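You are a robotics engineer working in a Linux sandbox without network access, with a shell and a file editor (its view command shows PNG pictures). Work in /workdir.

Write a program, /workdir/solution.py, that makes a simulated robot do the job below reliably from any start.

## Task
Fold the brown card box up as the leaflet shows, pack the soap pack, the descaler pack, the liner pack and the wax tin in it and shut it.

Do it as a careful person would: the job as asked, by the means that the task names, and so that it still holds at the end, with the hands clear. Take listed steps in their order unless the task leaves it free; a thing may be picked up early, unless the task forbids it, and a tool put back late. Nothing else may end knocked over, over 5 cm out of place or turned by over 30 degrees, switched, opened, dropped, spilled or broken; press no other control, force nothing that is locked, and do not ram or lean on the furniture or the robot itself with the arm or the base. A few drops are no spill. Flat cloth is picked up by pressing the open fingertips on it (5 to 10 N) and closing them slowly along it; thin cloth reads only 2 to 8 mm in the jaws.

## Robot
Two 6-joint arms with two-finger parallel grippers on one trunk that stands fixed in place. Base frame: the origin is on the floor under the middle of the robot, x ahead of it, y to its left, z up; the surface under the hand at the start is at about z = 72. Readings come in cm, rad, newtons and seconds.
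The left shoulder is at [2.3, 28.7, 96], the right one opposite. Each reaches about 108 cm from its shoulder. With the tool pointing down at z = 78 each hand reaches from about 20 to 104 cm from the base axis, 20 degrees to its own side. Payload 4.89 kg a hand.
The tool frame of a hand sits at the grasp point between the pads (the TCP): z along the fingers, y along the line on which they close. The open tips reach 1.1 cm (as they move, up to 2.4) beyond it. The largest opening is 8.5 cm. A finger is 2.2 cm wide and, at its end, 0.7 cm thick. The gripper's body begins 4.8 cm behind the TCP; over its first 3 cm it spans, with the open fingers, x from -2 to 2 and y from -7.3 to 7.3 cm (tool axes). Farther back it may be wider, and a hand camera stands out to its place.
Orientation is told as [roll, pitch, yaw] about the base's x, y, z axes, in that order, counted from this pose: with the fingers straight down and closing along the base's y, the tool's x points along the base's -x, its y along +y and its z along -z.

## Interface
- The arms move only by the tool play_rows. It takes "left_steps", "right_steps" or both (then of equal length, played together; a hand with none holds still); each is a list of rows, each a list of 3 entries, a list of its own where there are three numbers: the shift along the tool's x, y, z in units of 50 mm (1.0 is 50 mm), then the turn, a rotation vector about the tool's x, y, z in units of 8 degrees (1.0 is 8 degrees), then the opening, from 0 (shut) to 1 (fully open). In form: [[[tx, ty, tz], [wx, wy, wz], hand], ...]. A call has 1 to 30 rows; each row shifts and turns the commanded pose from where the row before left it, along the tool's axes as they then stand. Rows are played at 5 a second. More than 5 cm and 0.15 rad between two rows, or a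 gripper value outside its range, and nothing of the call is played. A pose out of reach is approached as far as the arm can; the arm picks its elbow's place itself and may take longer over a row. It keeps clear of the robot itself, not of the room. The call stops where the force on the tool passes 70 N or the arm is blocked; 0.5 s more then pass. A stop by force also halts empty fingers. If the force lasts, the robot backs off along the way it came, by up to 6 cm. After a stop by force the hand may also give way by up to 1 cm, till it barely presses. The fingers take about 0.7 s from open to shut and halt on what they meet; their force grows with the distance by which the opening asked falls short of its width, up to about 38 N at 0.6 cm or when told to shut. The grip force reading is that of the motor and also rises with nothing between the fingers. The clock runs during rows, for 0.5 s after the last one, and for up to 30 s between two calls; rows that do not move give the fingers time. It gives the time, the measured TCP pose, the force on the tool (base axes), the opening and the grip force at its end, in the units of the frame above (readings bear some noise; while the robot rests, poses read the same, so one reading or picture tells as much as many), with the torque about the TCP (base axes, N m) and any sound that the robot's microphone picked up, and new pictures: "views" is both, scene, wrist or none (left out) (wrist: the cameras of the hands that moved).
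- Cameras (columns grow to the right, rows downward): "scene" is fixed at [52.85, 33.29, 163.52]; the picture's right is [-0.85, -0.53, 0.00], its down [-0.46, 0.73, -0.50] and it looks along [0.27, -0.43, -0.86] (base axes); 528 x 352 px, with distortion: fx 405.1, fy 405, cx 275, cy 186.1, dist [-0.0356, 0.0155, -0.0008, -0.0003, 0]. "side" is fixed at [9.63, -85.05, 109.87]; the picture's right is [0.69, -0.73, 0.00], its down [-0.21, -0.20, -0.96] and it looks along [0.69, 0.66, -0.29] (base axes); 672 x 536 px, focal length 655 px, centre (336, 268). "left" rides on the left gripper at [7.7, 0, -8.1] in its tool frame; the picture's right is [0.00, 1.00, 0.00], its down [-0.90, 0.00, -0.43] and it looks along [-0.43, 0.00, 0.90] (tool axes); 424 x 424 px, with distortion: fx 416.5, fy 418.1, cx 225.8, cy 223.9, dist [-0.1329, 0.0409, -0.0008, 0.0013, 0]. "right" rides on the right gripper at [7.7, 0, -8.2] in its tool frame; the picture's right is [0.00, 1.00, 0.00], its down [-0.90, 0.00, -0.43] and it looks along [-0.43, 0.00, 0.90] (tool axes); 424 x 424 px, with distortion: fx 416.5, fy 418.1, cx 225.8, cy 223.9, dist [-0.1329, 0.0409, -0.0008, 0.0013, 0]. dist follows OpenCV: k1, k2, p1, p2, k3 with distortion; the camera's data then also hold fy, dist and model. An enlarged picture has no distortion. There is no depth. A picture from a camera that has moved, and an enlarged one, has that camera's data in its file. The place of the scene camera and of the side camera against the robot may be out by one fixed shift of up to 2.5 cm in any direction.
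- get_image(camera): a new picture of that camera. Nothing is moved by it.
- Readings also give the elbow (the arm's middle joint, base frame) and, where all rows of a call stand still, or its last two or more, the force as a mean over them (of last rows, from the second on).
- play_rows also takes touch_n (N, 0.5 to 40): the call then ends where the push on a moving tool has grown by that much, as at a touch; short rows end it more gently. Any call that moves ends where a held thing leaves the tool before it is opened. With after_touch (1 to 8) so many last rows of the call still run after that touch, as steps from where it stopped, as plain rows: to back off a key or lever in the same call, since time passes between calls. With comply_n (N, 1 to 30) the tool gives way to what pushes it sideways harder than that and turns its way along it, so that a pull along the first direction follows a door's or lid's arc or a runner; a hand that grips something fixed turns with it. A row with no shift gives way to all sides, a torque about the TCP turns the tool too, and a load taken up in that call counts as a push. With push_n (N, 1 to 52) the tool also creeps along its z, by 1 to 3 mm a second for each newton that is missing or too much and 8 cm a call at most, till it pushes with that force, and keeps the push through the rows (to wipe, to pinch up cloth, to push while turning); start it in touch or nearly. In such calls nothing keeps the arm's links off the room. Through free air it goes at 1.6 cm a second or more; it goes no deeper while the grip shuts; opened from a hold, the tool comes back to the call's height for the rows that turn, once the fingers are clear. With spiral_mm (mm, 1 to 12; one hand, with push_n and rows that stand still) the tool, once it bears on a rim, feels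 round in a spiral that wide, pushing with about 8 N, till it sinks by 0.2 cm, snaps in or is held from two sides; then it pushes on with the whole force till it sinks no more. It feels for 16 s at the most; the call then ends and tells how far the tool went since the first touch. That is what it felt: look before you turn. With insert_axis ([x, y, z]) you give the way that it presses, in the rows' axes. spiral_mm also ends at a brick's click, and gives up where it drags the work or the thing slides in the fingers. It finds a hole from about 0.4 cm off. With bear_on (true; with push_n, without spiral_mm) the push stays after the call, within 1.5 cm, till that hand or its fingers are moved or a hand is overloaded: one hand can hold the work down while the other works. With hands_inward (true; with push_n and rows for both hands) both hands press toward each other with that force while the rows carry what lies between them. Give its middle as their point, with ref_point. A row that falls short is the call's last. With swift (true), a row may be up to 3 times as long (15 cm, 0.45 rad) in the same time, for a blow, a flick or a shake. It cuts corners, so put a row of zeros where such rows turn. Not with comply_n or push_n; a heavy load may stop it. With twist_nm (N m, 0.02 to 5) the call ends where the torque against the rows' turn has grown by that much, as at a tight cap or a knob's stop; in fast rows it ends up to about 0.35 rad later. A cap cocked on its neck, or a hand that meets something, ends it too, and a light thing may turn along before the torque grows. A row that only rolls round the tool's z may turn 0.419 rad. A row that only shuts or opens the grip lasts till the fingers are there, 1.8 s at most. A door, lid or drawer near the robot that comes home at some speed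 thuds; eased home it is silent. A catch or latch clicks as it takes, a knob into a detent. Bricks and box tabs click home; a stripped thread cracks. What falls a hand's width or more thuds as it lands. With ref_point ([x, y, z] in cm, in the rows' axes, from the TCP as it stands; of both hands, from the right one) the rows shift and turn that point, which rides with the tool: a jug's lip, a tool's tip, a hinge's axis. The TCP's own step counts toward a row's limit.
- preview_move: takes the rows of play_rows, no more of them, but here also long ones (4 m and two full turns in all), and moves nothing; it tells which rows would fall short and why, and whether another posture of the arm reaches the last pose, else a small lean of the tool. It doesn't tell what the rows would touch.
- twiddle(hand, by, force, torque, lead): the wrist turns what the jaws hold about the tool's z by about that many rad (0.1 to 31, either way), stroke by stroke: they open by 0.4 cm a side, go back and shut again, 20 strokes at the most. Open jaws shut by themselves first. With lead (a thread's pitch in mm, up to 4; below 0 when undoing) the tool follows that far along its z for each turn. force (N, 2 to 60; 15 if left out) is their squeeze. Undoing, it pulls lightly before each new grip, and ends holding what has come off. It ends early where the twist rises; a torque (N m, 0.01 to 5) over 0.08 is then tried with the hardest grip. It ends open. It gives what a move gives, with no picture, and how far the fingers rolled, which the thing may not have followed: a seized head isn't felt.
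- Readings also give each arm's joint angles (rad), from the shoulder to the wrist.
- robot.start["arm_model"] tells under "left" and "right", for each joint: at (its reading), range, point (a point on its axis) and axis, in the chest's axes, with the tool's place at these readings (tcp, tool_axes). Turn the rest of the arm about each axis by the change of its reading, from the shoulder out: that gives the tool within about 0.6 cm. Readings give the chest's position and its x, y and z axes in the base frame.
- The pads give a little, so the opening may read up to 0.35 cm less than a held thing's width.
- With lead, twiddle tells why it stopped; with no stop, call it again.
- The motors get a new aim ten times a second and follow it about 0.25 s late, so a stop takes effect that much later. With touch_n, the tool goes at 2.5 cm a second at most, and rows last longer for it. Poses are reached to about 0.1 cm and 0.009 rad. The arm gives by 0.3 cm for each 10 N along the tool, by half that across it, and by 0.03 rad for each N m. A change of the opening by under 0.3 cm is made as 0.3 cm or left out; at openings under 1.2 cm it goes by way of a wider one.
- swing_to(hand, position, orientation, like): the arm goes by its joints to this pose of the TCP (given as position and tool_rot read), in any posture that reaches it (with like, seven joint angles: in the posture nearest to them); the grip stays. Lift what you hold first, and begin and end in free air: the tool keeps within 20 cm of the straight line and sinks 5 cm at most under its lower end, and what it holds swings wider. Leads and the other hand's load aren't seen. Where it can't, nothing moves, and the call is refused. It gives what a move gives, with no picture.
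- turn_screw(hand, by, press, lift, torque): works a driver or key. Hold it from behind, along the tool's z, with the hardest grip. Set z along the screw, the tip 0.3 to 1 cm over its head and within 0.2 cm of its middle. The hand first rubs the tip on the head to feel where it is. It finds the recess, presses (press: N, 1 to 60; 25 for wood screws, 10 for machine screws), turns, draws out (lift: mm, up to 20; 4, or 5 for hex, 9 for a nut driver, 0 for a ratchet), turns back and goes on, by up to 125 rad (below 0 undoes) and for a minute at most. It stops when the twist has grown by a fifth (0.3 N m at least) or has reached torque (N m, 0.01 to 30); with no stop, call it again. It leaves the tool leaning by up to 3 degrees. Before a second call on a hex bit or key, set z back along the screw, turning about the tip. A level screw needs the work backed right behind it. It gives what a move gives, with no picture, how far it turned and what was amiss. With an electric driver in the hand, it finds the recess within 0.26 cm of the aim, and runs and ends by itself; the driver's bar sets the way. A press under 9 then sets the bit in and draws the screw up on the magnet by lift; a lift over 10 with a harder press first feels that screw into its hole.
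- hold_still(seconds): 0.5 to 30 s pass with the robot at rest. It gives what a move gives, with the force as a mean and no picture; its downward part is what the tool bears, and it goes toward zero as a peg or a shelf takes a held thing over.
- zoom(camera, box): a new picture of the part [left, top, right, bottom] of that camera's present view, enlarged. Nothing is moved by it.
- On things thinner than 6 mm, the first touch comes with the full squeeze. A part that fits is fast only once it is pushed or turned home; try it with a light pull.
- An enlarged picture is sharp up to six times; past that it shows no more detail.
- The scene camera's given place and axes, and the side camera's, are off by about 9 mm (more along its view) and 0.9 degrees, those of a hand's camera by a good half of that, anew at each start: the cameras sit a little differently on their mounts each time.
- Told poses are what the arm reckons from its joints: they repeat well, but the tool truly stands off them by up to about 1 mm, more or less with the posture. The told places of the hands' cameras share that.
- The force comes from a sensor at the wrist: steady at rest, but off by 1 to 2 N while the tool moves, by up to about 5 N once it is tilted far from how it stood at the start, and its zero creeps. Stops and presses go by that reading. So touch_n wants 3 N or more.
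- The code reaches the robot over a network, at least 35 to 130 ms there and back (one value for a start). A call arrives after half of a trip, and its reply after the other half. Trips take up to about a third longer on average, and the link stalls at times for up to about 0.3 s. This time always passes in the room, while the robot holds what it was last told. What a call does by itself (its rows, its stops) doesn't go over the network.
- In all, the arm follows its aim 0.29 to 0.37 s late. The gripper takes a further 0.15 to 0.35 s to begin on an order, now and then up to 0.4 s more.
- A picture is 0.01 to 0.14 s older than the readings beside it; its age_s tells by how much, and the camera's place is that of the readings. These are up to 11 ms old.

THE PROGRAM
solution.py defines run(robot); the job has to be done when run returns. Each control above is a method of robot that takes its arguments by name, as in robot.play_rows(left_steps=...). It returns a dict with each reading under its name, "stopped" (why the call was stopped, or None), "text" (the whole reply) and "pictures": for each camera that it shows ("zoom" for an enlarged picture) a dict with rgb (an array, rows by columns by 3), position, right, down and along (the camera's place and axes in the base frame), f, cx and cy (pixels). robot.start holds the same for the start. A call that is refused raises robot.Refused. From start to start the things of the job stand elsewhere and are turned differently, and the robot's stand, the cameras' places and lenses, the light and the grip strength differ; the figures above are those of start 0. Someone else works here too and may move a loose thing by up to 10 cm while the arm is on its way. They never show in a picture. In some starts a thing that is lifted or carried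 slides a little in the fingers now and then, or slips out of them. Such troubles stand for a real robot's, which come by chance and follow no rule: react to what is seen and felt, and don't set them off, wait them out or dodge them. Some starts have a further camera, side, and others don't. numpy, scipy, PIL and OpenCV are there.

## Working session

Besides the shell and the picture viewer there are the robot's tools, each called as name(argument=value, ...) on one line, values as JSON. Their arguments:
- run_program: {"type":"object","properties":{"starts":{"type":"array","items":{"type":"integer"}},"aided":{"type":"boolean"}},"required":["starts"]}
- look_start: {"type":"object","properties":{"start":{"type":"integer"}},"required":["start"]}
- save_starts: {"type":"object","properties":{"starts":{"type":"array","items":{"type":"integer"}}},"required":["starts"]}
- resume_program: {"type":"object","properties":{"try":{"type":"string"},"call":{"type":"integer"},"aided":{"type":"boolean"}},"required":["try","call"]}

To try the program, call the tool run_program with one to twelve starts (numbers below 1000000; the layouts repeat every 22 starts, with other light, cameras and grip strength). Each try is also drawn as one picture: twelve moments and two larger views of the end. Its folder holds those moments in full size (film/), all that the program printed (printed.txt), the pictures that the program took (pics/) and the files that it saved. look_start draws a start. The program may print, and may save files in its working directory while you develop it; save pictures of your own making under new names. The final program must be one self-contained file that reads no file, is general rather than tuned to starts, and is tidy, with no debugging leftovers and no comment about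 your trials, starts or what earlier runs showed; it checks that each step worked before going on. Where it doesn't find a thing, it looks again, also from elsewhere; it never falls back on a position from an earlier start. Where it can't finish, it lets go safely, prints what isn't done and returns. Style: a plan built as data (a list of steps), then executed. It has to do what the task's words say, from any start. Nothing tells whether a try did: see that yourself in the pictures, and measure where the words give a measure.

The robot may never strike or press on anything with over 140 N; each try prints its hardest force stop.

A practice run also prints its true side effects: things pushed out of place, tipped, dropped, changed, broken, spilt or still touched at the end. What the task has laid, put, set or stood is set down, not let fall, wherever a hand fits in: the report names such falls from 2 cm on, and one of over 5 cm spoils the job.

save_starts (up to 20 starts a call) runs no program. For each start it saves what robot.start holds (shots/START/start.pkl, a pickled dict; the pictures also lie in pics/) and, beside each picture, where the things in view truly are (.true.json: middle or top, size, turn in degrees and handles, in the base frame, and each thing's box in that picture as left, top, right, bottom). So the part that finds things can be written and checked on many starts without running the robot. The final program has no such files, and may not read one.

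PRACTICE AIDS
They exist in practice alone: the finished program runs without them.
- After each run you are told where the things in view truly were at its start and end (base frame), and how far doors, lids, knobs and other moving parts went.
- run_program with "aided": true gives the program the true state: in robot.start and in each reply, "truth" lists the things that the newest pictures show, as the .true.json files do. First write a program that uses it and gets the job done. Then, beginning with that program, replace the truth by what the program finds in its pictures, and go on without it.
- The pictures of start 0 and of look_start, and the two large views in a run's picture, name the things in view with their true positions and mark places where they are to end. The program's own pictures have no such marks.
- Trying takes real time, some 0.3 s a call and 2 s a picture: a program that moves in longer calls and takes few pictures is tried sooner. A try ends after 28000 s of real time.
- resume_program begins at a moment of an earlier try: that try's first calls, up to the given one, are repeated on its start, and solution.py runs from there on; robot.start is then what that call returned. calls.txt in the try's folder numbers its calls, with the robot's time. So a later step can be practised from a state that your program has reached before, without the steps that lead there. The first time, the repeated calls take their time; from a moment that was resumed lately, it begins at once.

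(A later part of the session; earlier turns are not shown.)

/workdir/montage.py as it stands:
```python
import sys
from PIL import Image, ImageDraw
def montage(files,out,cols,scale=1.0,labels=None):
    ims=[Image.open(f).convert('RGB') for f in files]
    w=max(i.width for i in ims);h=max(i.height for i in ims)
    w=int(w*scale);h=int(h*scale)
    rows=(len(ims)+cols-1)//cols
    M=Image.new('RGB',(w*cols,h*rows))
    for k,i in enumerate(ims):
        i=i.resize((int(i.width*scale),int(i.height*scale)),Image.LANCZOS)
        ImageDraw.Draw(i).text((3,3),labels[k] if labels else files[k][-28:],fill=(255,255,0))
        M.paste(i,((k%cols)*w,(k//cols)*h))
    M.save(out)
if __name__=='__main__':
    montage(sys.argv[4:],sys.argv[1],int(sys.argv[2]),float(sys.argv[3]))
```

View /workdir/v/end054_close.png

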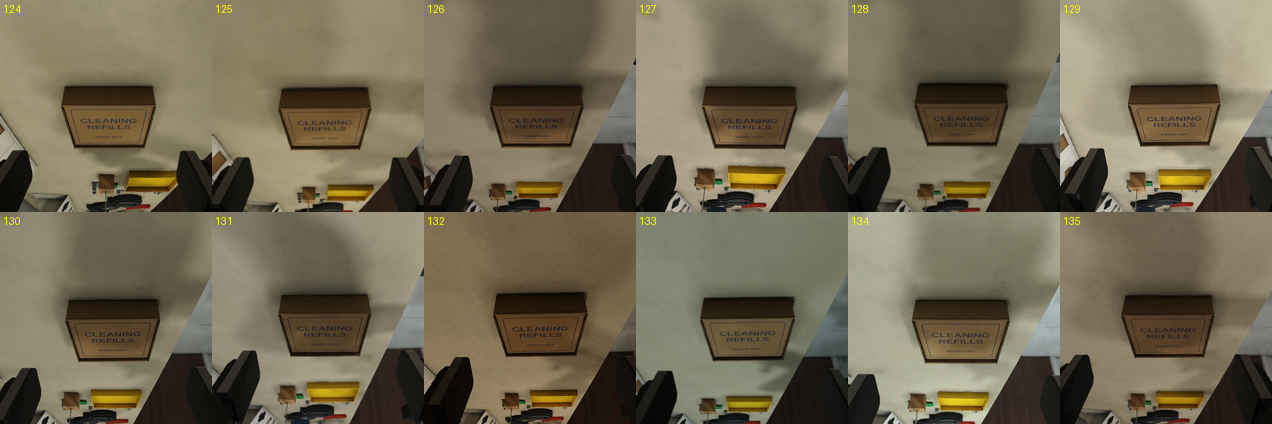

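run_program(starts=[136,137,138,139,140,141,142,143,144,145])

```text
start 136: the program ran to its end; ended at 898 s after 341 calls; force stops 0; side effects: none; picture: runs/055_start136/film.png
truly, at the start (base frame, cm): brown card box middle [73.7, -26.4, 72.1], turned -110.0 degrees; soap pack middle [66.6, -1.2, 73.0], turned 63.0 degrees; brown card box inside top [73.8, -26.5, 72.3], turned -110.0 degrees; descaler pack middle [92.6, 6.5, 72.9], turned 52.0 degrees; liner pack middle [66.3, 10.4, 73.0], turned 128.0 degrees; wax tin middle [79.8, -1.8, 72.9], turned -97.0 degrees; lift rod middle [73.4, 34.7, 82.8], turned -90.0 degrees; brown card box right front ear middle [59.6, -33.1, 72.1], turned to -0.0 degrees (shut 90.0, open 0.0); brown card box right side middle [69.9, -36.8, 72.1], turned to 0.0 degrees (shut 90.0, open 0.0); yellow tray middle [54.6, 37.0, 73.4], turned -90.0 degrees; brown card box left front ear middle [67.1, -12.2, 72.1], turned to -0.0 degrees (shut 90.0, open 0.0); rod stand middle [73.3, 34.5, 75.0], turned -90.0 degrees; brown card box front wall middle [63.5, -22.7, 72.1], turned to -0.0 degrees (shut 90.0, open 0.0); brown card box wall top middle [60.8, -21.7, 72.1], turned to -0.0 degrees (shut 90.0, open 0.0); brown card box inner wall middle [58.3, -20.8, 72.1], turned to 0.0 degrees (shut 90.0, open 0.0); brown card box right back ear middle [80.1, -40.5, 72.1], turned to 0.0 degrees (shut 90.0, open 0.0)
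truly, at the end (base frame, cm): brown card box middle [59.8, -22.9, 72.1], turned -179.0 degrees; soap pack middle [56.6, -26.3, 73.3], turned -89.0 degrees; brown card box inside top [59.8, -23.0, 72.3], turned -179.0 degrees; descaler pack middle [63.0, -26.3, 73.2], turned 2.0 degrees; liner pack middle [63.4, -20.1, 73.3], turned -89.0 degrees; wax tin middle [56.6, -19.6, 73.2], turned -154.0 degrees; lift rod middle [73.4, 34.7, 82.8], turned -90.0 degrees; yellow tray middle [54.6, 37.0, 73.4], turned -90.0 degrees; pedal lever middle [56.4, 54.0, 72.8], turned -90.0 degrees; brown card box right back ear middle [54.1, -31.1, 74.6], turned to 89.8 degrees (shut 90.0, open 0.0)
truly, parts that move: brown card box right front ear turns from 90 (shut) to 0 (open) degrees: -0 at the start, -69.9 to 142.4 on the way, 89.6 at the end; brown card box right side turns from 90 (shut) to 0 (open) degrees: 0 at the start, 0 to 158.8 on the way, 89.6 at the end; brown card box left front ear turns from 90 (shut) to 0 (open) degrees: -0 at the start, -71 to 141.5 on the way, 89.6 at the end; brown card box front wall turns from 90 (shut) to 0 (open) degrees: -0 at the start, -0.1 to 91.8 on the way, 89.5 at the end; brown card box wall top turns from 90 (shut) to 0 (open) degrees: -0 at the start, -0 to 81.5 on the way, 80.1 at the end; brown card box inner wall turns from 90 (shut) to 0 (open) degrees: 0 at the start, 0 to 148.6 on the way, 99 at the end; brown card box right back ear turns from 90 (shut) to 0 (open) degrees: 0 at the start, -69.9 to 172 on the way, 89.8 at the end; brown card box left side turns from 90 (shut) to 0 (open) degrees: 0 at the start, 0 to 158.8 on the way, 89.6 at the end
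pack the liner pack: stopped in row 5 (right hand): the held thing left the tool; the commanded pose is now the measured one
The box is folded, packed and shut.

start 137: the program ran to its end; ended at 779 s after 294 calls; force stops 0; side effects: none; picture: runs/055_start137/film.png
truly, at the start (base frame, cm): brown card box middle [74.7, -9.5, 72.1], turned 164.0 degrees; soap pack middle [77.5, 20.5, 73.0], turned -8.0 degrees; brown card box inside top [74.7, -9.6, 72.3], turned 164.0 degrees; descaler pack middle [76.7, 40.3, 72.9], turned 112.0 degrees; liner pack middle [92.8, 26.4, 73.0], turned -61.0 degrees; wax tin middle [63.1, 17.7, 72.9], turned -90.0 degrees; lift rod middle [73.5, 54.7, 82.8], turned -90.0 degrees; brown card box right back ear middle [61.1, -16.9, 72.1], turned to 0.0 degrees (shut 90.0, open 0.0); brown card box right lid wing middle [59.2, -27.5, 72.1], turned to 0.0 degrees (shut 90.0, open 0.0); brown card box right side middle [64.0, -6.5, 72.1], turned to 0.0 degrees (shut 90.0, open 0.0); rod stand middle [73.3, 54.5, 75.0], turned -90.0 degrees; brown card box back wall middle [71.8, -20.0, 72.1], turned to -0.0 degrees (shut 90.0, open 0.0); brown card box lid middle [69.0, -29.9, 72.1], turned to 0.0 degrees (shut 90.0, open 0.0); yellow tray middle [54.6, 57.0, 73.4], turned -90.0 degrees; brown card box right front ear middle [67.0, 4.1, 72.1], turned to -0.0 degrees (shut 90.0, open 0.0); brown card box lid flap middle [66.3, -39.4, 72.1], turned to 0.0 degrees (shut 90.0, open 0.0)
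truly, at the end (base frame, cm): brown card box middle [57.0, -8.1, 72.1], turned -179.0 degrees; soap pack middle [53.5, -11.5, 73.3], turned -89.0 degrees; brown card box inside top [57.0, -8.2, 72.3], turned -179.0 degrees; descaler pack middle [60.1, -11.5, 73.2], turned -180.0 degrees; liner pack middle [60.4, -5.2, 73.3], turned -89.0 degrees; wax tin middle [53.9, -4.6, 73.2], turned -180.0 degrees; lift rod middle [73.5, 54.7, 82.8], turned -90.0 degrees; yellow tray middle [54.6, 57.0, 73.4], turned -90.0 degrees
truly, parts that move: brown card box right back ear turns from 90 (shut) to 0 (open) degrees: 0 at the start, -72.6 to 172 on the way, 89.8 at the end; brown card box right lid wing turns from 90 (shut) to 0 (open) degrees: 0 at the start, 0 to 172 on the way, 99.5 at the end; brown card box right side turns from 90 (shut) to 0 (open) degrees: 0 at the start, 0 to 159.3 on the way, 89.6 at the end; brown card box back wall turns from 90 (shut) to 0 (open) degrees: -0 at the start, -0.2 to 90.6 on the way, 87.7 at the end; brown card box lid turns from 90 (shut) to 0 (open) degrees: 0 at the start, -0.9 to 94.7 on the way, 94.7 at the end; brown card box right front ear turns from 90 (shut) to 0 (open) degrees: -0 at the start, -72.6 to 143.6 on the way, 89.6 at the end; brown card box lid flap turns from 90 (shut) to 0 (open) degrees: 0 at the start, 0 to 102.7 on the way, 85 at the end; brown card box front wall turns from 90 (shut) to 0 (open) degrees: -0 at the start, -0.1 to 90.8 on the way, 89.5 at the end
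The box is folded, packed and shut.

start 138: the program ran to its end; ended at 820 s after 308 calls; force stops 0; side effects: none; picture: runs/055_start138/film.png
truly, at the start (base frame, cm): brown card box middle [82.4, -23.0, 72.1], turned 136.0 degrees; soap pack middle [69.8, 16.1, 73.0], turned 15.0 degrees; brown card box inside top [82.3, -23.1, 72.3], turned 136.0 degrees; descaler pack middle [67.1, 27.0, 72.9], turned 33.0 degrees; liner pack middle [71.1, 4.8, 73.0], turned 26.0 degrees; wax tin middle [78.6, 22.0, 72.9], turned -12.0 degrees; lift rod middle [68.4, 44.7, 82.8], turned -90.0 degrees; brown card box back wall middle [74.9, -30.8, 72.1], turned to -0.0 degrees (shut 90.0, open 0.0); brown card box lid middle [67.7, -38.3, 72.1], turned to 0.0 degrees (shut 90.0, open 0.0); brown card box left lid wing middle [74.8, -45.5, 72.1], turned to 0.0 degrees (shut 90.0, open 0.0); brown card box right lid wing middle [60.2, -31.5, 72.1], turned to 0.0 degrees (shut 90.0, open 0.0); brown card box left back ear middle [82.9, -38.5, 72.1], turned to 0.0 degrees (shut 90.0, open 0.0); brown card box right back ear middle [66.9, -23.1, 72.1], turned to 0.0 degrees (shut 90.0, open 0.0); brown card box lid flap middle [60.9, -45.4, 72.1], turned to 0.0 degrees (shut 90.0, open 0.0); rod stand middle [68.3, 44.5, 75.0], turned -90.0 degrees; brown card box left side middle [90.4, -30.7, 72.1], turned to 0.0 degrees (shut 90.0, open 0.0)
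truly, at the end (base frame, cm): brown card box middle [59.9, -18.8, 72.1], turned -180.0 degrees; soap pack middle [56.5, -22.0, 73.3], turned -90.0 degrees; brown card box inside top [59.9, -18.9, 72.3], turned -180.0 degrees; descaler pack middle [63.0, -22.0, 73.2], turned 0.0 degrees; liner pack middle [63.4, -15.9, 73.3], turned -90.0 degrees; wax tin middle [56.8, -15.4, 73.2], turned -101.0 degrees; lift rod middle [68.4, 44.7, 82.8], turned -90.0 degrees; yellow tray middle [49.6, 47.0, 73.4], turned -90.0 degrees
truly, parts that move: brown card box back wall turns from 90 (shut) to 0 (open) degrees: -0 at the start, -0.3 to 90.6 on the way, 87.6 at the end; brown card box lid turns from 90 (shut) to 0 (open) degrees: 0 at the start, -0.9 to 94.2 on the way, 94.2 at the end; brown card box left lid wing turns from 90 (shut) to 0 (open) degrees: 0 at the start, 0 to 172 on the way, 100.1 at the end; brown card box right lid wing turns from 90 (shut) to 0 (open) degrees: 0 at the start, 0 to 172 on the way, 98.8 at the end; brown card box left back ear turns from 90 (shut) to 0 (open) degrees: 0 at the start, -70.9 to 172 on the way, 89.8 at the end; brown card box right back ear turns from 90 (shut) to 0 (open) degrees: 0 at the start, -69.7 to 172 on the way, 89.8 at the end; brown card box lid flap turns from 90 (shut) to 0 (open) degrees: 0 at the start, 0 to 100.6 on the way, 85.5 at the end; brown card box left side turns from 90 (shut) to 0 (open) degrees: 0 at the start, 0 to 158.8 on the way, 89.5 at the end
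The box is folded, packed and shut.

start 139: the program ran to its end; ended at 868 s after 323 calls; force stops 0; side effects: none; picture: runs/055_start139/film.png
truly, at the start (base frame, cm): brown card box middle [74.9, -20.8, 72.1], turned -165.0 degrees; soap pack middle [87.9, 10.9, 73.0], turned -12.0 degrees; brown card box inside top [74.9, -21.0, 72.3], turned -165.0 degrees; descaler pack middle [76.8, 19.5, 72.9], turned -178.0 degrees; liner pack middle [100.6, 3.0, 73.0], turned 65.0 degrees; wax tin middle [104.9, -18.5, 72.9], turned -113.0 degrees; brown card box right back ear middle [66.9, -34.1, 72.1], turned to 0.0 degrees (shut 90.0, open 0.0); brown card box back wall middle [77.6, -31.3, 72.1], turned to -0.0 degrees (shut 90.0, open 0.0); brown card box right lid wing middle [70.6, -44.2, 72.1], turned to 0.0 degrees (shut 90.0, open 0.0); brown card box right side middle [64.1, -23.6, 72.1], turned to 0.0 degrees (shut 90.0, open 0.0); brown card box lid middle [80.3, -41.3, 72.1], turned to 0.0 degrees (shut 90.0, open 0.0); lift rod middle [88.4, 39.7, 82.8], turned -90.0 degrees; brown card box left back ear middle [88.3, -28.4, 72.1], turned to 0.0 degrees (shut 90.0, open 0.0); brown card box left lid wing middle [90.1, -39.1, 72.1], turned to 0.0 degrees (shut 90.0, open 0.0); brown card box lid flap middle [82.8, -50.9, 72.1], turned to 0.0 degrees (shut 90.0, open 0.0); brown card box right front ear middle [61.3, -13.0, 72.1], turned to -0.0 degrees (shut 90.0, open 0.0)
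truly, at the end (base frame, cm): brown card box middle [72.1, -10.5, 72.1], turned -178.0 degrees; soap pack middle [68.9, -13.9, 73.3], turned -89.0 degrees; brown card box inside top [72.1, -10.7, 72.3], turned -178.0 degrees; descaler pack middle [75.3, -13.9, 73.2], turned -179.0 degrees; liner pack middle [75.8, -7.6, 73.3], turned 92.0 degrees; wax tin middle [69.1, -7.1, 73.2], turned -154.0 degrees
truly, parts that move: brown card box right back ear turns from 90 (shut) to 0 (open) degrees: 0 at the start, -72.1 to 172 on the way, 89.8 at the end; brown card box back wall turns from 90 (shut) to 0 (open) degrees: -0 at the start, -0.2 to 90.6 on the way, 87.6 at the end; brown card box right lid wing turns from 90 (shut) to 0 (open) degrees: 0 at the start, 0 to 172 on the way, 98.5 at the end; brown card box right side turns from 90 (shut) to 0 (open) degrees: 0 at the start, 0 to 159.1 on the way, 89.5 at the end; brown card box lid turns from 90 (shut) to 0 (open) degrees: 0 at the start, -1.1 to 94.1 on the way, 94.1 at the end; brown card box left back ear turns from 90 (shut) to 0 (open) degrees: 0 at the start, -66.2 to 172 on the way, 89.8 at the end; brown card box left lid wing turns from 90 (shut) to 0 (open) degrees: 0 at the start, 0 to 172 on the way, 100 at the end; brown card box lid flap turns from 90 (shut) to 0 (open) degrees: 0 at the start, 0 to 102.5 on the way, 85.6 at the end
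The box is folded, packed and shut.

start 140: the program ran to its end; ended at 951 s after 347 calls; force stops 0; side effects: none; picture: runs/055_start140/film.png
truly, at the start (base frame, cm): brown card box middle [75.0, -21.6, 72.1], turned -171.0 degrees; soap pack middle [87.3, 7.9, 73.0], turned -122.0 degrees; brown card box inside top [75.1, -21.8, 72.3], turned -171.0 degrees; descaler pack middle [77.4, 29.6, 72.9], turned 102.0 degrees; liner pack middle [87.9, 18.8, 73.0], turned -6.0 degrees; wax tin middle [98.9, 3.3, 72.9], turned 4.0 degrees; brown card box right side middle [64.1, -23.4, 72.1], turned to 0.0 degrees (shut 90.0, open 0.0); brown card box right back ear middle [65.8, -34.1, 72.1], turned to 0.0 degrees (shut 90.0, open 0.0); brown card box back wall middle [76.7, -32.4, 72.1], turned to 0.0 degrees (shut 90.0, open 0.0); brown card box right front ear middle [62.4, -12.5, 72.1], turned to -0.0 degrees (shut 90.0, open 0.0); brown card box front wall middle [73.4, -10.9, 72.1], turned to -0.0 degrees (shut 90.0, open 0.0); brown card box right lid wing middle [68.4, -44.5, 72.1], turned to 0.0 degrees (shut 90.0, open 0.0); brown card box lid middle [78.4, -42.6, 72.1], turned to 0.0 degrees (shut 90.0, open 0.0); brown card box left side middle [86.0, -19.9, 72.1], turned to 0.0 degrees (shut 90.0, open 0.0); brown card box left back ear middle [87.7, -30.6, 72.1], turned to 0.0 degrees (shut 90.0, open 0.0); brown card box wall top middle [72.9, -8.1, 72.1], turned to -0.0 degrees (shut 90.0, open 0.0)
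truly, at the end (base frame, cm): brown card box middle [67.6, -16.6, 72.1], turned -178.0 degrees; soap pack middle [64.4, -20.1, 73.3], turned 92.0 degrees; brown card box inside top [67.6, -16.8, 72.3], turned -178.0 degrees; descaler pack middle [70.9, -20.0, 73.2], turned 1.0 degrees; liner pack middle [71.1, -13.8, 73.3], turned -88.0 degrees; wax tin middle [64.6, -13.2, 73.2], turned -49.0 degrees
truly, parts that move: brown card box right side turns from 90 (shut) to 0 (open) degrees: 0 at the start, 0 to 159.7 on the way, 89.6 at the end; brown card box right back ear turns from 90 (shut) to 0 (open) degrees: 0 at the start, -73.5 to 172 on the way, 89.8 at the end; brown card box back wall turns from 90 (shut) to 0 (open) degrees: 0 at the start, -1.3 to 90.6 on the way, 87.7 at the end; brown card box right front ear turns from 90 (shut) to 0 (open) degrees: -0 at the start, -73.5 to 140.8 on the way, 89.6 at the end; brown card box front wall turns from 90 (shut) to 0 (open) degrees: -0 at the start, -0.1 to 91.5 on the way, 89.5 at the end; brown card box right lid wing turns from 90 (shut) to 0 (open) degrees: 0 at the start, 0 to 172 on the way, 99.4 at the end; brown card box lid turns from 90 (shut) to 0 (open) degrees: 0 at the start, -1 to 94.7 on the way, 94.7 at the end; brown card box left side turns from 90 (shut) to 0 (open) degrees: 0 at the start, 0 to 157.2 on the way, 89.6 at the end
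pack the soap pack: stopped in row 6 (left hand): the held thing left the tool; the commanded pose is now the measured one
The box is folded, packed and shut.

start 141: the program ran to its end; ended at 847 s after 313 calls; force stops 0; side effects: none; picture: runs/055_start141/film.png
truly, at the start (base frame, cm): brown card box middle [76.7, -22.0, 72.1], turned -103.0 degrees; soap pack middle [69.2, 23.8, 73.0], turned -100.0 degrees; brown card box inside top [76.8, -22.1, 72.3], turned -103.0 degrees; descaler pack middle [67.0, 37.6, 72.9], turned 55.0 degrees; liner pack middle [64.6, 7.0, 73.0], turned 104.0 degrees; wax tin middle [85.1, 9.5, 72.9], turned 53.0 degrees; lift rod middle [68.5, 49.7, 82.8], turned -90.0 degrees; brown card box right front ear middle [63.4, -30.3, 72.1], turned to -0.0 degrees (shut 90.0, open 0.0); brown card box front wall middle [66.1, -19.5, 72.1], turned to -0.0 degrees (shut 90.0, open 0.0); brown card box wall top middle [63.4, -18.9, 72.1], turned to -0.0 degrees (shut 90.0, open 0.0); brown card box inner wall middle [60.7, -18.2, 72.1], turned to 0.0 degrees (shut 90.0, open 0.0); brown card box right side middle [74.1, -32.8, 72.1], turned to 0.0 degrees (shut 90.0, open 0.0); brown card box left front ear middle [68.5, -8.7, 72.1], turned to -0.0 degrees (shut 90.0, open 0.0); rod stand middle [68.3, 49.5, 75.0], turned -90.0 degrees; brown card box left side middle [79.2, -11.2, 72.1], turned to 0.0 degrees (shut 90.0, open 0.0); brown card box right back ear middle [84.6, -35.3, 72.1], turned to 0.0 degrees (shut 90.0, open 0.0)
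truly, at the end (base frame, cm): brown card box middle [57.7, -10.1, 72.1], turned -178.0 degrees; soap pack middle [54.4, -13.6, 73.3], turned 91.0 degrees; brown card box inside top [57.7, -10.3, 72.3], turned -178.0 degrees; descaler pack middle [60.8, -13.6, 73.2], turned 2.0 degrees; liner pack middle [61.1, -7.3, 73.3], turned 92.0 degrees; wax tin middle [54.6, -6.7, 73.2], turned -13.0 degrees; lift rod middle [68.5, 49.7, 82.8], turned -90.0 degrees; yellow tray middle [49.6, 52.0, 73.4], turned -90.0 degrees
truly, parts that move: brown card box right front ear turns from 90 (shut) to 0 (open) degrees: -0 at the start, -74.7 to 141.8 on the way, 89.6 at the end; brown card box front wall turns from 90 (shut) to 0 (open) degrees: -0 at the start, -0.1 to 91.2 on the way, 89.4 at the end; brown card box wall top turns from 90 (shut) to 0 (open) degrees: -0 at the start, -0 to 90.4 on the way, 88.8 at the end; brown card box inner wall turns from 90 (shut) to 0 (open) degrees: 0 at the start, 0 to 150.3 on the way, 90.6 at the end; brown card box right side turns from 90 (shut) to 0 (open) degrees: 0 at the start, 0 to 160 on the way, 89.7 at the end; brown card box left front ear turns from 90 (shut) to 0 (open) degrees: -0 at the start, -65.8 to 143.9 on the way, 89.6 at the end; brown card box left side turns from 90 (shut) to 0 (open) degrees: 0 at the start, 0 to 157.5 on the way, 89.7 at the end; brown card box right back ear turns from 90 (shut) to 0 (open) degrees: 0 at the start, -74.7 to 172 on the way, 92.3 at the end
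The box is folded, packed and shut.

start 142: the program ran to its end; ended at 830 s after 315 calls; force stops 0; side effects: none; picture: runs/055_start142/film.png
truly, at the start (base frame, cm): brown card box middle [76.2, -20.7, 72.1], turned 130.0 degrees; soap pack middle [62.1, 7.1, 73.0], turned -92.0 degrees; brown card box inside top [76.1, -20.8, 72.3], turned 130.0 degrees; descaler pack middle [63.9, 17.3, 72.9], turned -98.0 degrees; liner pack middle [81.8, 21.0, 73.0], turned -71.0 degrees; wax tin middle [70.6, 4.8, 72.9], turned -34.0 degrees; brown card box back wall middle [67.9, -27.7, 72.1], turned to -0.0 degrees (shut 90.0, open 0.0); brown card box lid middle [60.0, -34.4, 72.1], turned to 0.0 degrees (shut 90.0, open 0.0); lift rod middle [73.5, 44.7, 82.8], turned -90.0 degrees; brown card box right lid wing middle [53.3, -26.9, 72.1], turned to 0.0 degrees (shut 90.0, open 0.0); brown card box right back ear middle [60.8, -19.2, 72.1], turned to 0.0 degrees (shut 90.0, open 0.0); brown card box left lid wing middle [66.3, -42.3, 72.1], turned to 0.0 degrees (shut 90.0, open 0.0); brown card box left back ear middle [75.1, -36.2, 72.1], turned to 0.0 degrees (shut 90.0, open 0.0); brown card box lid flap middle [52.5, -40.8, 72.1], turned to 0.0 degrees (shut 90.0, open 0.0); brown card box right side middle [69.1, -12.2, 72.1], turned to 0.0 degrees (shut 90.0, open 0.0); brown card box left side middle [83.4, -29.2, 72.1], turned to 0.0 degrees (shut 90.0, open 0.0)
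truly, at the end (base frame, cm): brown card box middle [60.3, -18.7, 72.1], turned -179.0 degrees; soap pack middle [57.1, -22.2, 73.3], turned 91.0 degrees; brown card box inside top [60.3, -18.9, 72.3], turned -179.0 degrees; descaler pack middle [63.6, -22.2, 73.2], turned -179.0 degrees; liner pack middle [63.8, -15.9, 73.3], turned -89.0 degrees; wax tin middle [57.1, -15.2, 73.2], turned -113.0 degrees; lift rod middle [73.5, 44.7, 82.8], turned -90.0 degrees; yellow tray middle [54.6, 47.0, 73.4], turned -90.0 degrees
truly, parts that move: brown card box back wall turns from 90 (shut) to 0 (open) degrees: -0 at the start, -0.4 to 90.6 on the way, 87.6 at the end; brown card box lid turns from 90 (shut) to 0 (open) degrees: 0 at the start, -0.9 to 94.2 on the way, 94.2 at the end; brown card box right lid wing turns from 90 (shut) to 0 (open) degrees: 0 at the start, 0 to 172 on the way, 99.8 at the end; brown card box right back ear turns from 90 (shut) to 0 (open) degrees: 0 at the start, -74.3 to 172 on the way, 89.7 at the end; brown card box left lid wing turns from 90 (shut) to 0 (open) degrees: 0 at the start, 0 to 172 on the way, 100.1 at the end; brown card box left back ear turns from 90 (shut) to 0 (open) degrees: 0 at the start, -68.4 to 172 on the way, 89.7 at the end; brown card box lid flap turns from 90 (shut) to 0 (open) degrees: 0 at the start, 0 to 100.4 on the way, 85.4 at the end; brown card box right side turns from 90 (shut) to 0 (open) degrees: 0 at the start, 0 to 159.8 on the way, 89.5 at the end
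The box is folded, packed and shut.

start 143: the program ran to its end; ended at 876 s after 332 calls; force stops 0; side effects: none; picture: runs/055_start143/film.png
truly, at the start (base frame, cm): brown card box middle [74.8, -16.8, 72.1], turned -157.0 degrees; soap pack middle [70.5, 25.4, 73.0], turned 55.0 degrees; brown card box inside top [74.9, -17.0, 72.3], turned -157.0 degrees; descaler pack middle [67.8, 13.6, 72.9], turned -48.0 degrees; liner pack middle [84.5, 13.4, 73.0], turned 71.0 degrees; wax tin middle [94.6, 10.3, 72.9], turned -114.0 degrees; brown card box right side middle [64.5, -21.1, 72.1], turned to 0.0 degrees (shut 90.0, open 0.0); lift rod middle [78.4, 39.7, 82.8], turned -90.0 degrees; brown card box right front ear middle [60.3, -11.0, 72.1], turned to -0.0 degrees (shut 90.0, open 0.0); brown card box right back ear middle [68.8, -31.1, 72.1], turned to 0.0 degrees (shut 90.0, open 0.0); yellow tray middle [59.6, 42.0, 73.4], turned -90.0 degrees; brown card box front wall middle [70.6, -6.8, 72.1], turned to -0.0 degrees (shut 90.0, open 0.0); rod stand middle [78.3, 39.5, 75.0], turned -90.0 degrees; brown card box wall top middle [69.5, -4.2, 72.1], turned to -0.0 degrees (shut 90.0, open 0.0); brown card box inner wall middle [68.4, -1.7, 72.1], turned to 0.0 degrees (shut 90.0, open 0.0); brown card box back wall middle [79.0, -26.9, 72.1], turned to -0.0 degrees (shut 90.0, open 0.0)
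truly, at the end (base frame, cm): brown card box middle [62.3, -20.3, 72.1], turned -179.0 degrees; soap pack middle [59.1, -23.7, 73.3], turned -89.0 degrees; brown card box inside top [62.3, -20.4, 72.3], turned -179.0 degrees; descaler pack middle [65.6, -23.8, 73.2], turned 0.0 degrees; liner pack middle [65.9, -17.5, 73.3], turned -89.0 degrees; wax tin middle [59.2, -16.9, 73.2], turned 167.0 degrees; yellow tray middle [59.6, 42.0, 73.4], turned -90.0 degrees; lift rod middle [78.4, 39.7, 82.8], turned -90.0 degrees
truly, parts that move: brown card box right side turns from 90 (shut) to 0 (open) degrees: 0 at the start, 0 to 158.8 on the way, 89.6 at the end; brown card box right front ear turns from 90 (shut) to 0 (open) degrees: -0 at the start, -70.1 to 142.2 on the way, 89.6 at the end; brown card box right back ear turns from 90 (shut) to 0 (open) degrees: 0 at the start, -70.1 to 172 on the way, 91 at the end; brown card box front wall turns from 90 (shut) to 0 (open) degrees: -0 at the start, -0.1 to 91 on the way, 89.5 at the end; brown card box wall top turns from 90 (shut) to 0 (open) degrees: -0 at the start, -0 to 80.5 on the way, 78.8 at the end; brown card box inner wall turns from 90 (shut) to 0 (open) degrees: 0 at the start, 0 to 149.2 on the way, 100.2 at the end; brown card box back wall turns from 90 (shut) to 0 (open) degrees: -0 at the start, -0.2 to 90.6 on the way, 88 at the end; brown card box left side turns from 90 (shut) to 0 (open) degrees: 0 at the start, 0 to 158.9 on the way, 89.6 at the end
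pack the liner pack: stopped in row 9 (left hand): the held thing left the tool; the commanded pose is now the measured one
The box is folded, packed and shut.

start 144: the program ran to its end; ended at 834 s after 315 calls; force stops 0; side effects: none; picture: runs/055_start144/film.png
truly, at the start (base frame, cm): brown card box middle [81.8, -18.3, 72.1], turned 143.0 degrees; soap pack middle [67.6, 9.3, 73.0], turned -8.0 degrees; brown card box inside top [81.7, -18.5, 72.3], turned 143.0 degrees; descaler pack middle [81.1, 24.7, 72.9], turned 95.0 degrees; liner pack middle [69.8, 17.8, 73.0], turned -69.0 degrees; wax tin middle [58.6, 14.5, 72.9], turned 26.0 degrees; lift rod middle [73.5, 49.7, 82.8], turned -90.0 degrees; rod stand middle [73.3, 49.5, 75.0], turned -90.0 degrees; brown card box right lid wing middle [60.8, -29.6, 72.1], turned to 0.0 degrees (shut 90.0, open 0.0); brown card box right back ear middle [66.4, -20.4, 72.1], turned to 0.0 degrees (shut 90.0, open 0.0); yellow tray middle [54.6, 52.0, 73.4], turned -90.0 degrees; pedal pad middle [69.8, 59.5, 72.5], turned -90.0 degrees; brown card box lid middle [69.1, -35.3, 72.1], turned to 0.0 degrees (shut 90.0, open 0.0); brown card box right side middle [72.9, -11.7, 72.1], turned to 0.0 degrees (shut 90.0, open 0.0); brown card box back wall middle [75.3, -27.1, 72.1], turned to -0.0 degrees (shut 90.0, open 0.0); hinge bracket middle [77.6, 59.6, 74.0], turned -90.0 degrees
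truly, at the end (base frame, cm): brown card box middle [58.7, -12.3, 72.1], turned -179.0 degrees; soap pack middle [55.3, -15.7, 73.3], turned -89.0 degrees; brown card box inside top [58.7, -12.5, 72.3], turned -179.0 degrees; descaler pack middle [62.0, -15.8, 73.2], turned -179.0 degrees; liner pack middle [62.1, -9.5, 73.3], turned -89.0 degrees; wax tin middle [55.5, -8.9, 73.2], turned 48.0 degrees; lift rod middle [73.5, 49.7, 82.8], turned -90.0 degrees; yellow tray middle [54.6, 52.0, 73.4], turned -90.0 degrees
truly, parts that move: brown card box right lid wing turns from 90 (shut) to 0 (open) degrees: 0 at the start, 0 to 172 on the way, 99.7 at the end; brown card box right back ear turns from 90 (shut) to 0 (open) degrees: 0 at the start, -72.4 to 172 on the way, 89.7 at the end; brown card box lid turns from 90 (shut) to 0 (open) degrees: 0 at the start, -0.9 to 94.2 on the way, 94.2 at the end; brown card box right side turns from 90 (shut) to 0 (open) degrees: 0 at the start, 0 to 159.2 on the way, 89.5 at the end; brown card box back wall turns from 90 (shut) to 0 (open) degrees: -0 at the start, -0.3 to 90.6 on the way, 87.6 at the end; brown card box right front ear turns from 90 (shut) to 0 (open) degrees: -0 at the start, -72.4 to 141.7 on the way, 89.6 at the end; brown card box front wall turns from 90 (shut) to 0 (open) degrees: -0 at the start, -0.1 to 91.3 on the way, 89.5 at the end; brown card box wall top turns from 90 (shut) to 0 (open) degrees: -0 at the start, -0.2 to 81.6 on the way, 79.9 at the end
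The box is folded, packed and shut.

start 145: the program ran to its end; ended at 953 s after 349 calls; force stops 0; side effects: none; picture: runs/055_start145/film.png
truly, at the start (base frame, cm): brown card box middle [78.9, -20.0, 72.1], turned -143.0 degrees; soap pack middle [92.4, 16.0, 73.0], turned 167.0 degrees; brown card box inside top [79.0, -20.1, 72.3], turned -143.0 degrees; descaler pack middle [87.7, 5.0, 72.9], turned 143.0 degrees; liner pack middle [73.8, 8.2, 73.0], turned 138.0 degrees; wax tin middle [101.8, 5.8, 72.9], turned 20.0 degrees; lift rod middle [83.4, 39.7, 82.8], turned -90.0 degrees; yellow tray middle [64.6, 42.0, 73.4], turned -90.0 degrees; rod stand middle [83.3, 39.5, 75.0], turned -90.0 degrees; brown card box right side middle [70.1, -26.7, 72.1], turned to 0.0 degrees (shut 90.0, open 0.0); brown card box right back ear middle [76.7, -35.3, 72.1], turned to 0.0 degrees (shut 90.0, open 0.0); pedal pad middle [79.8, 49.5, 72.5], turned -90.0 degrees; brown card box right front ear middle [63.4, -18.0, 72.1], turned to -0.0 degrees (shut 90.0, open 0.0); brown card box right lid wing middle [84.0, -43.2, 72.1], turned to 0.0 degrees (shut 90.0, open 0.0); hinge bracket middle [87.6, 49.6, 74.0], turned -90.0 degrees; brown card box back wall middle [85.5, -28.6, 72.1], turned to -0.0 degrees (shut 90.0, open 0.0)
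truly, at the end (base frame, cm): brown card box middle [68.7, -14.4, 72.1], turned -178.0 degrees; soap pack middle [65.7, -17.9, 73.3], turned 92.0 degrees; brown card box inside top [68.7, -14.6, 72.3], turned -178.0 degrees; descaler pack middle [72.1, -17.8, 73.2], turned -178.0 degrees; liner pack middle [72.4, -11.7, 73.3], turned -89.0 degrees; wax tin middle [65.8, -10.9, 73.2], turned -45.0 degrees
truly, parts that move: brown card box right side turns from 90 (shut) to 0 (open) degrees: 0 at the start, 0 to 159.4 on the way, 89.5 at the end; brown card box right back ear turns from 90 (shut) to 0 (open) degrees: 0 at the start, -73 to 172 on the way, 89.8 at the end; brown card box right front ear turns from 90 (shut) to 0 (open) degrees: -0 at the start, -73 to 142.2 on the way, 89.6 at the end; brown card box right lid wing turns from 90 (shut) to 0 (open) degrees: 0 at the start, 0 to 172 on the way, 98.1 at the end; brown card box back wall turns from 90 (shut) to 0 (open) degrees: -0 at the start, -0.2 to 90.6 on the way, 87.6 at the end; brown card box left side turns from 90 (shut) to 0 (open) degrees: 0 at the start, 0 to 158.4 on the way, 89.5 at the end; brown card box front wall turns from 90 (shut) to 0 (open) degrees: -0 at the start, -0.1 to 91.2 on the way, 89.5 at the end; brown card box left front ear turns from 90 (shut) to 0 (open) degrees: -0 at the start, -69.8 to 142.1 on the way, 89.6 at the end
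raise the front wall and lock it over the ears: the inner wall is not folded against the front wall
The box is folded, packed and shut.
```

```bash
cd /workdir; python3 - <<'EOF'
import glob
from montage import montage
S=range(136,146)
montage([sorted(glob.glob(f'runs/055_start{s}/pics/*_right.png'))[-1] for s in S],'v/end055_close.png',5,0.5,[str(s) for s in S])
EOF
cmp solution.py solution_054.py && cmp solution.py runs/055_start145/solution.py && echo "solution.py is the tested file"
echo "slips: $(cat runs/05[45]_start*/printed.txt | grep -c 'held thing left') in $(grep -l 'held thing left' runs/05[45]_start*/printed.txt | wc -l) tries; front wall retries: $(grep -l 'inner wall is not folded' runs/05[45]_start*/printed.txt | wc -l); finished: $(grep -l 'folded, packed and shut' runs/05[45]_start*/printed.txt | wc -l)"
```

```text
solution.py is the tested file
slips: 8 in 6 tries; front wall retries: 2; finished: 22
```

View /workdir/v/end055_close.png

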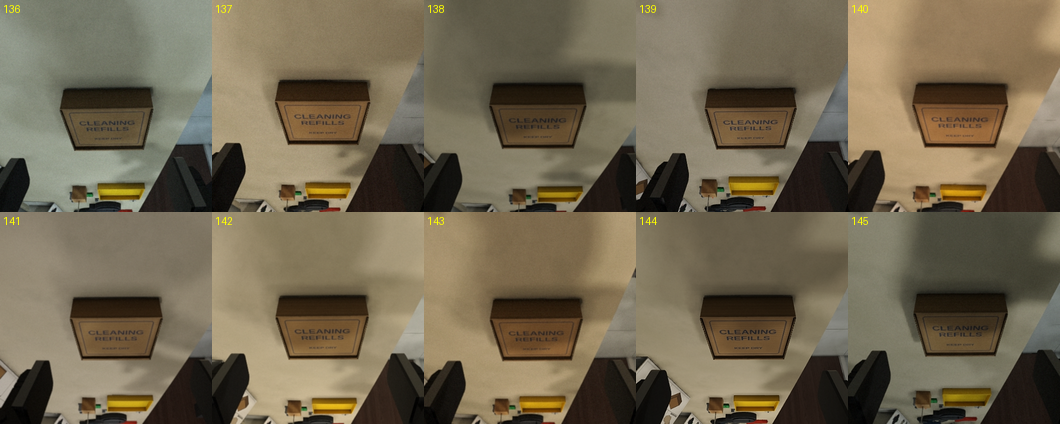

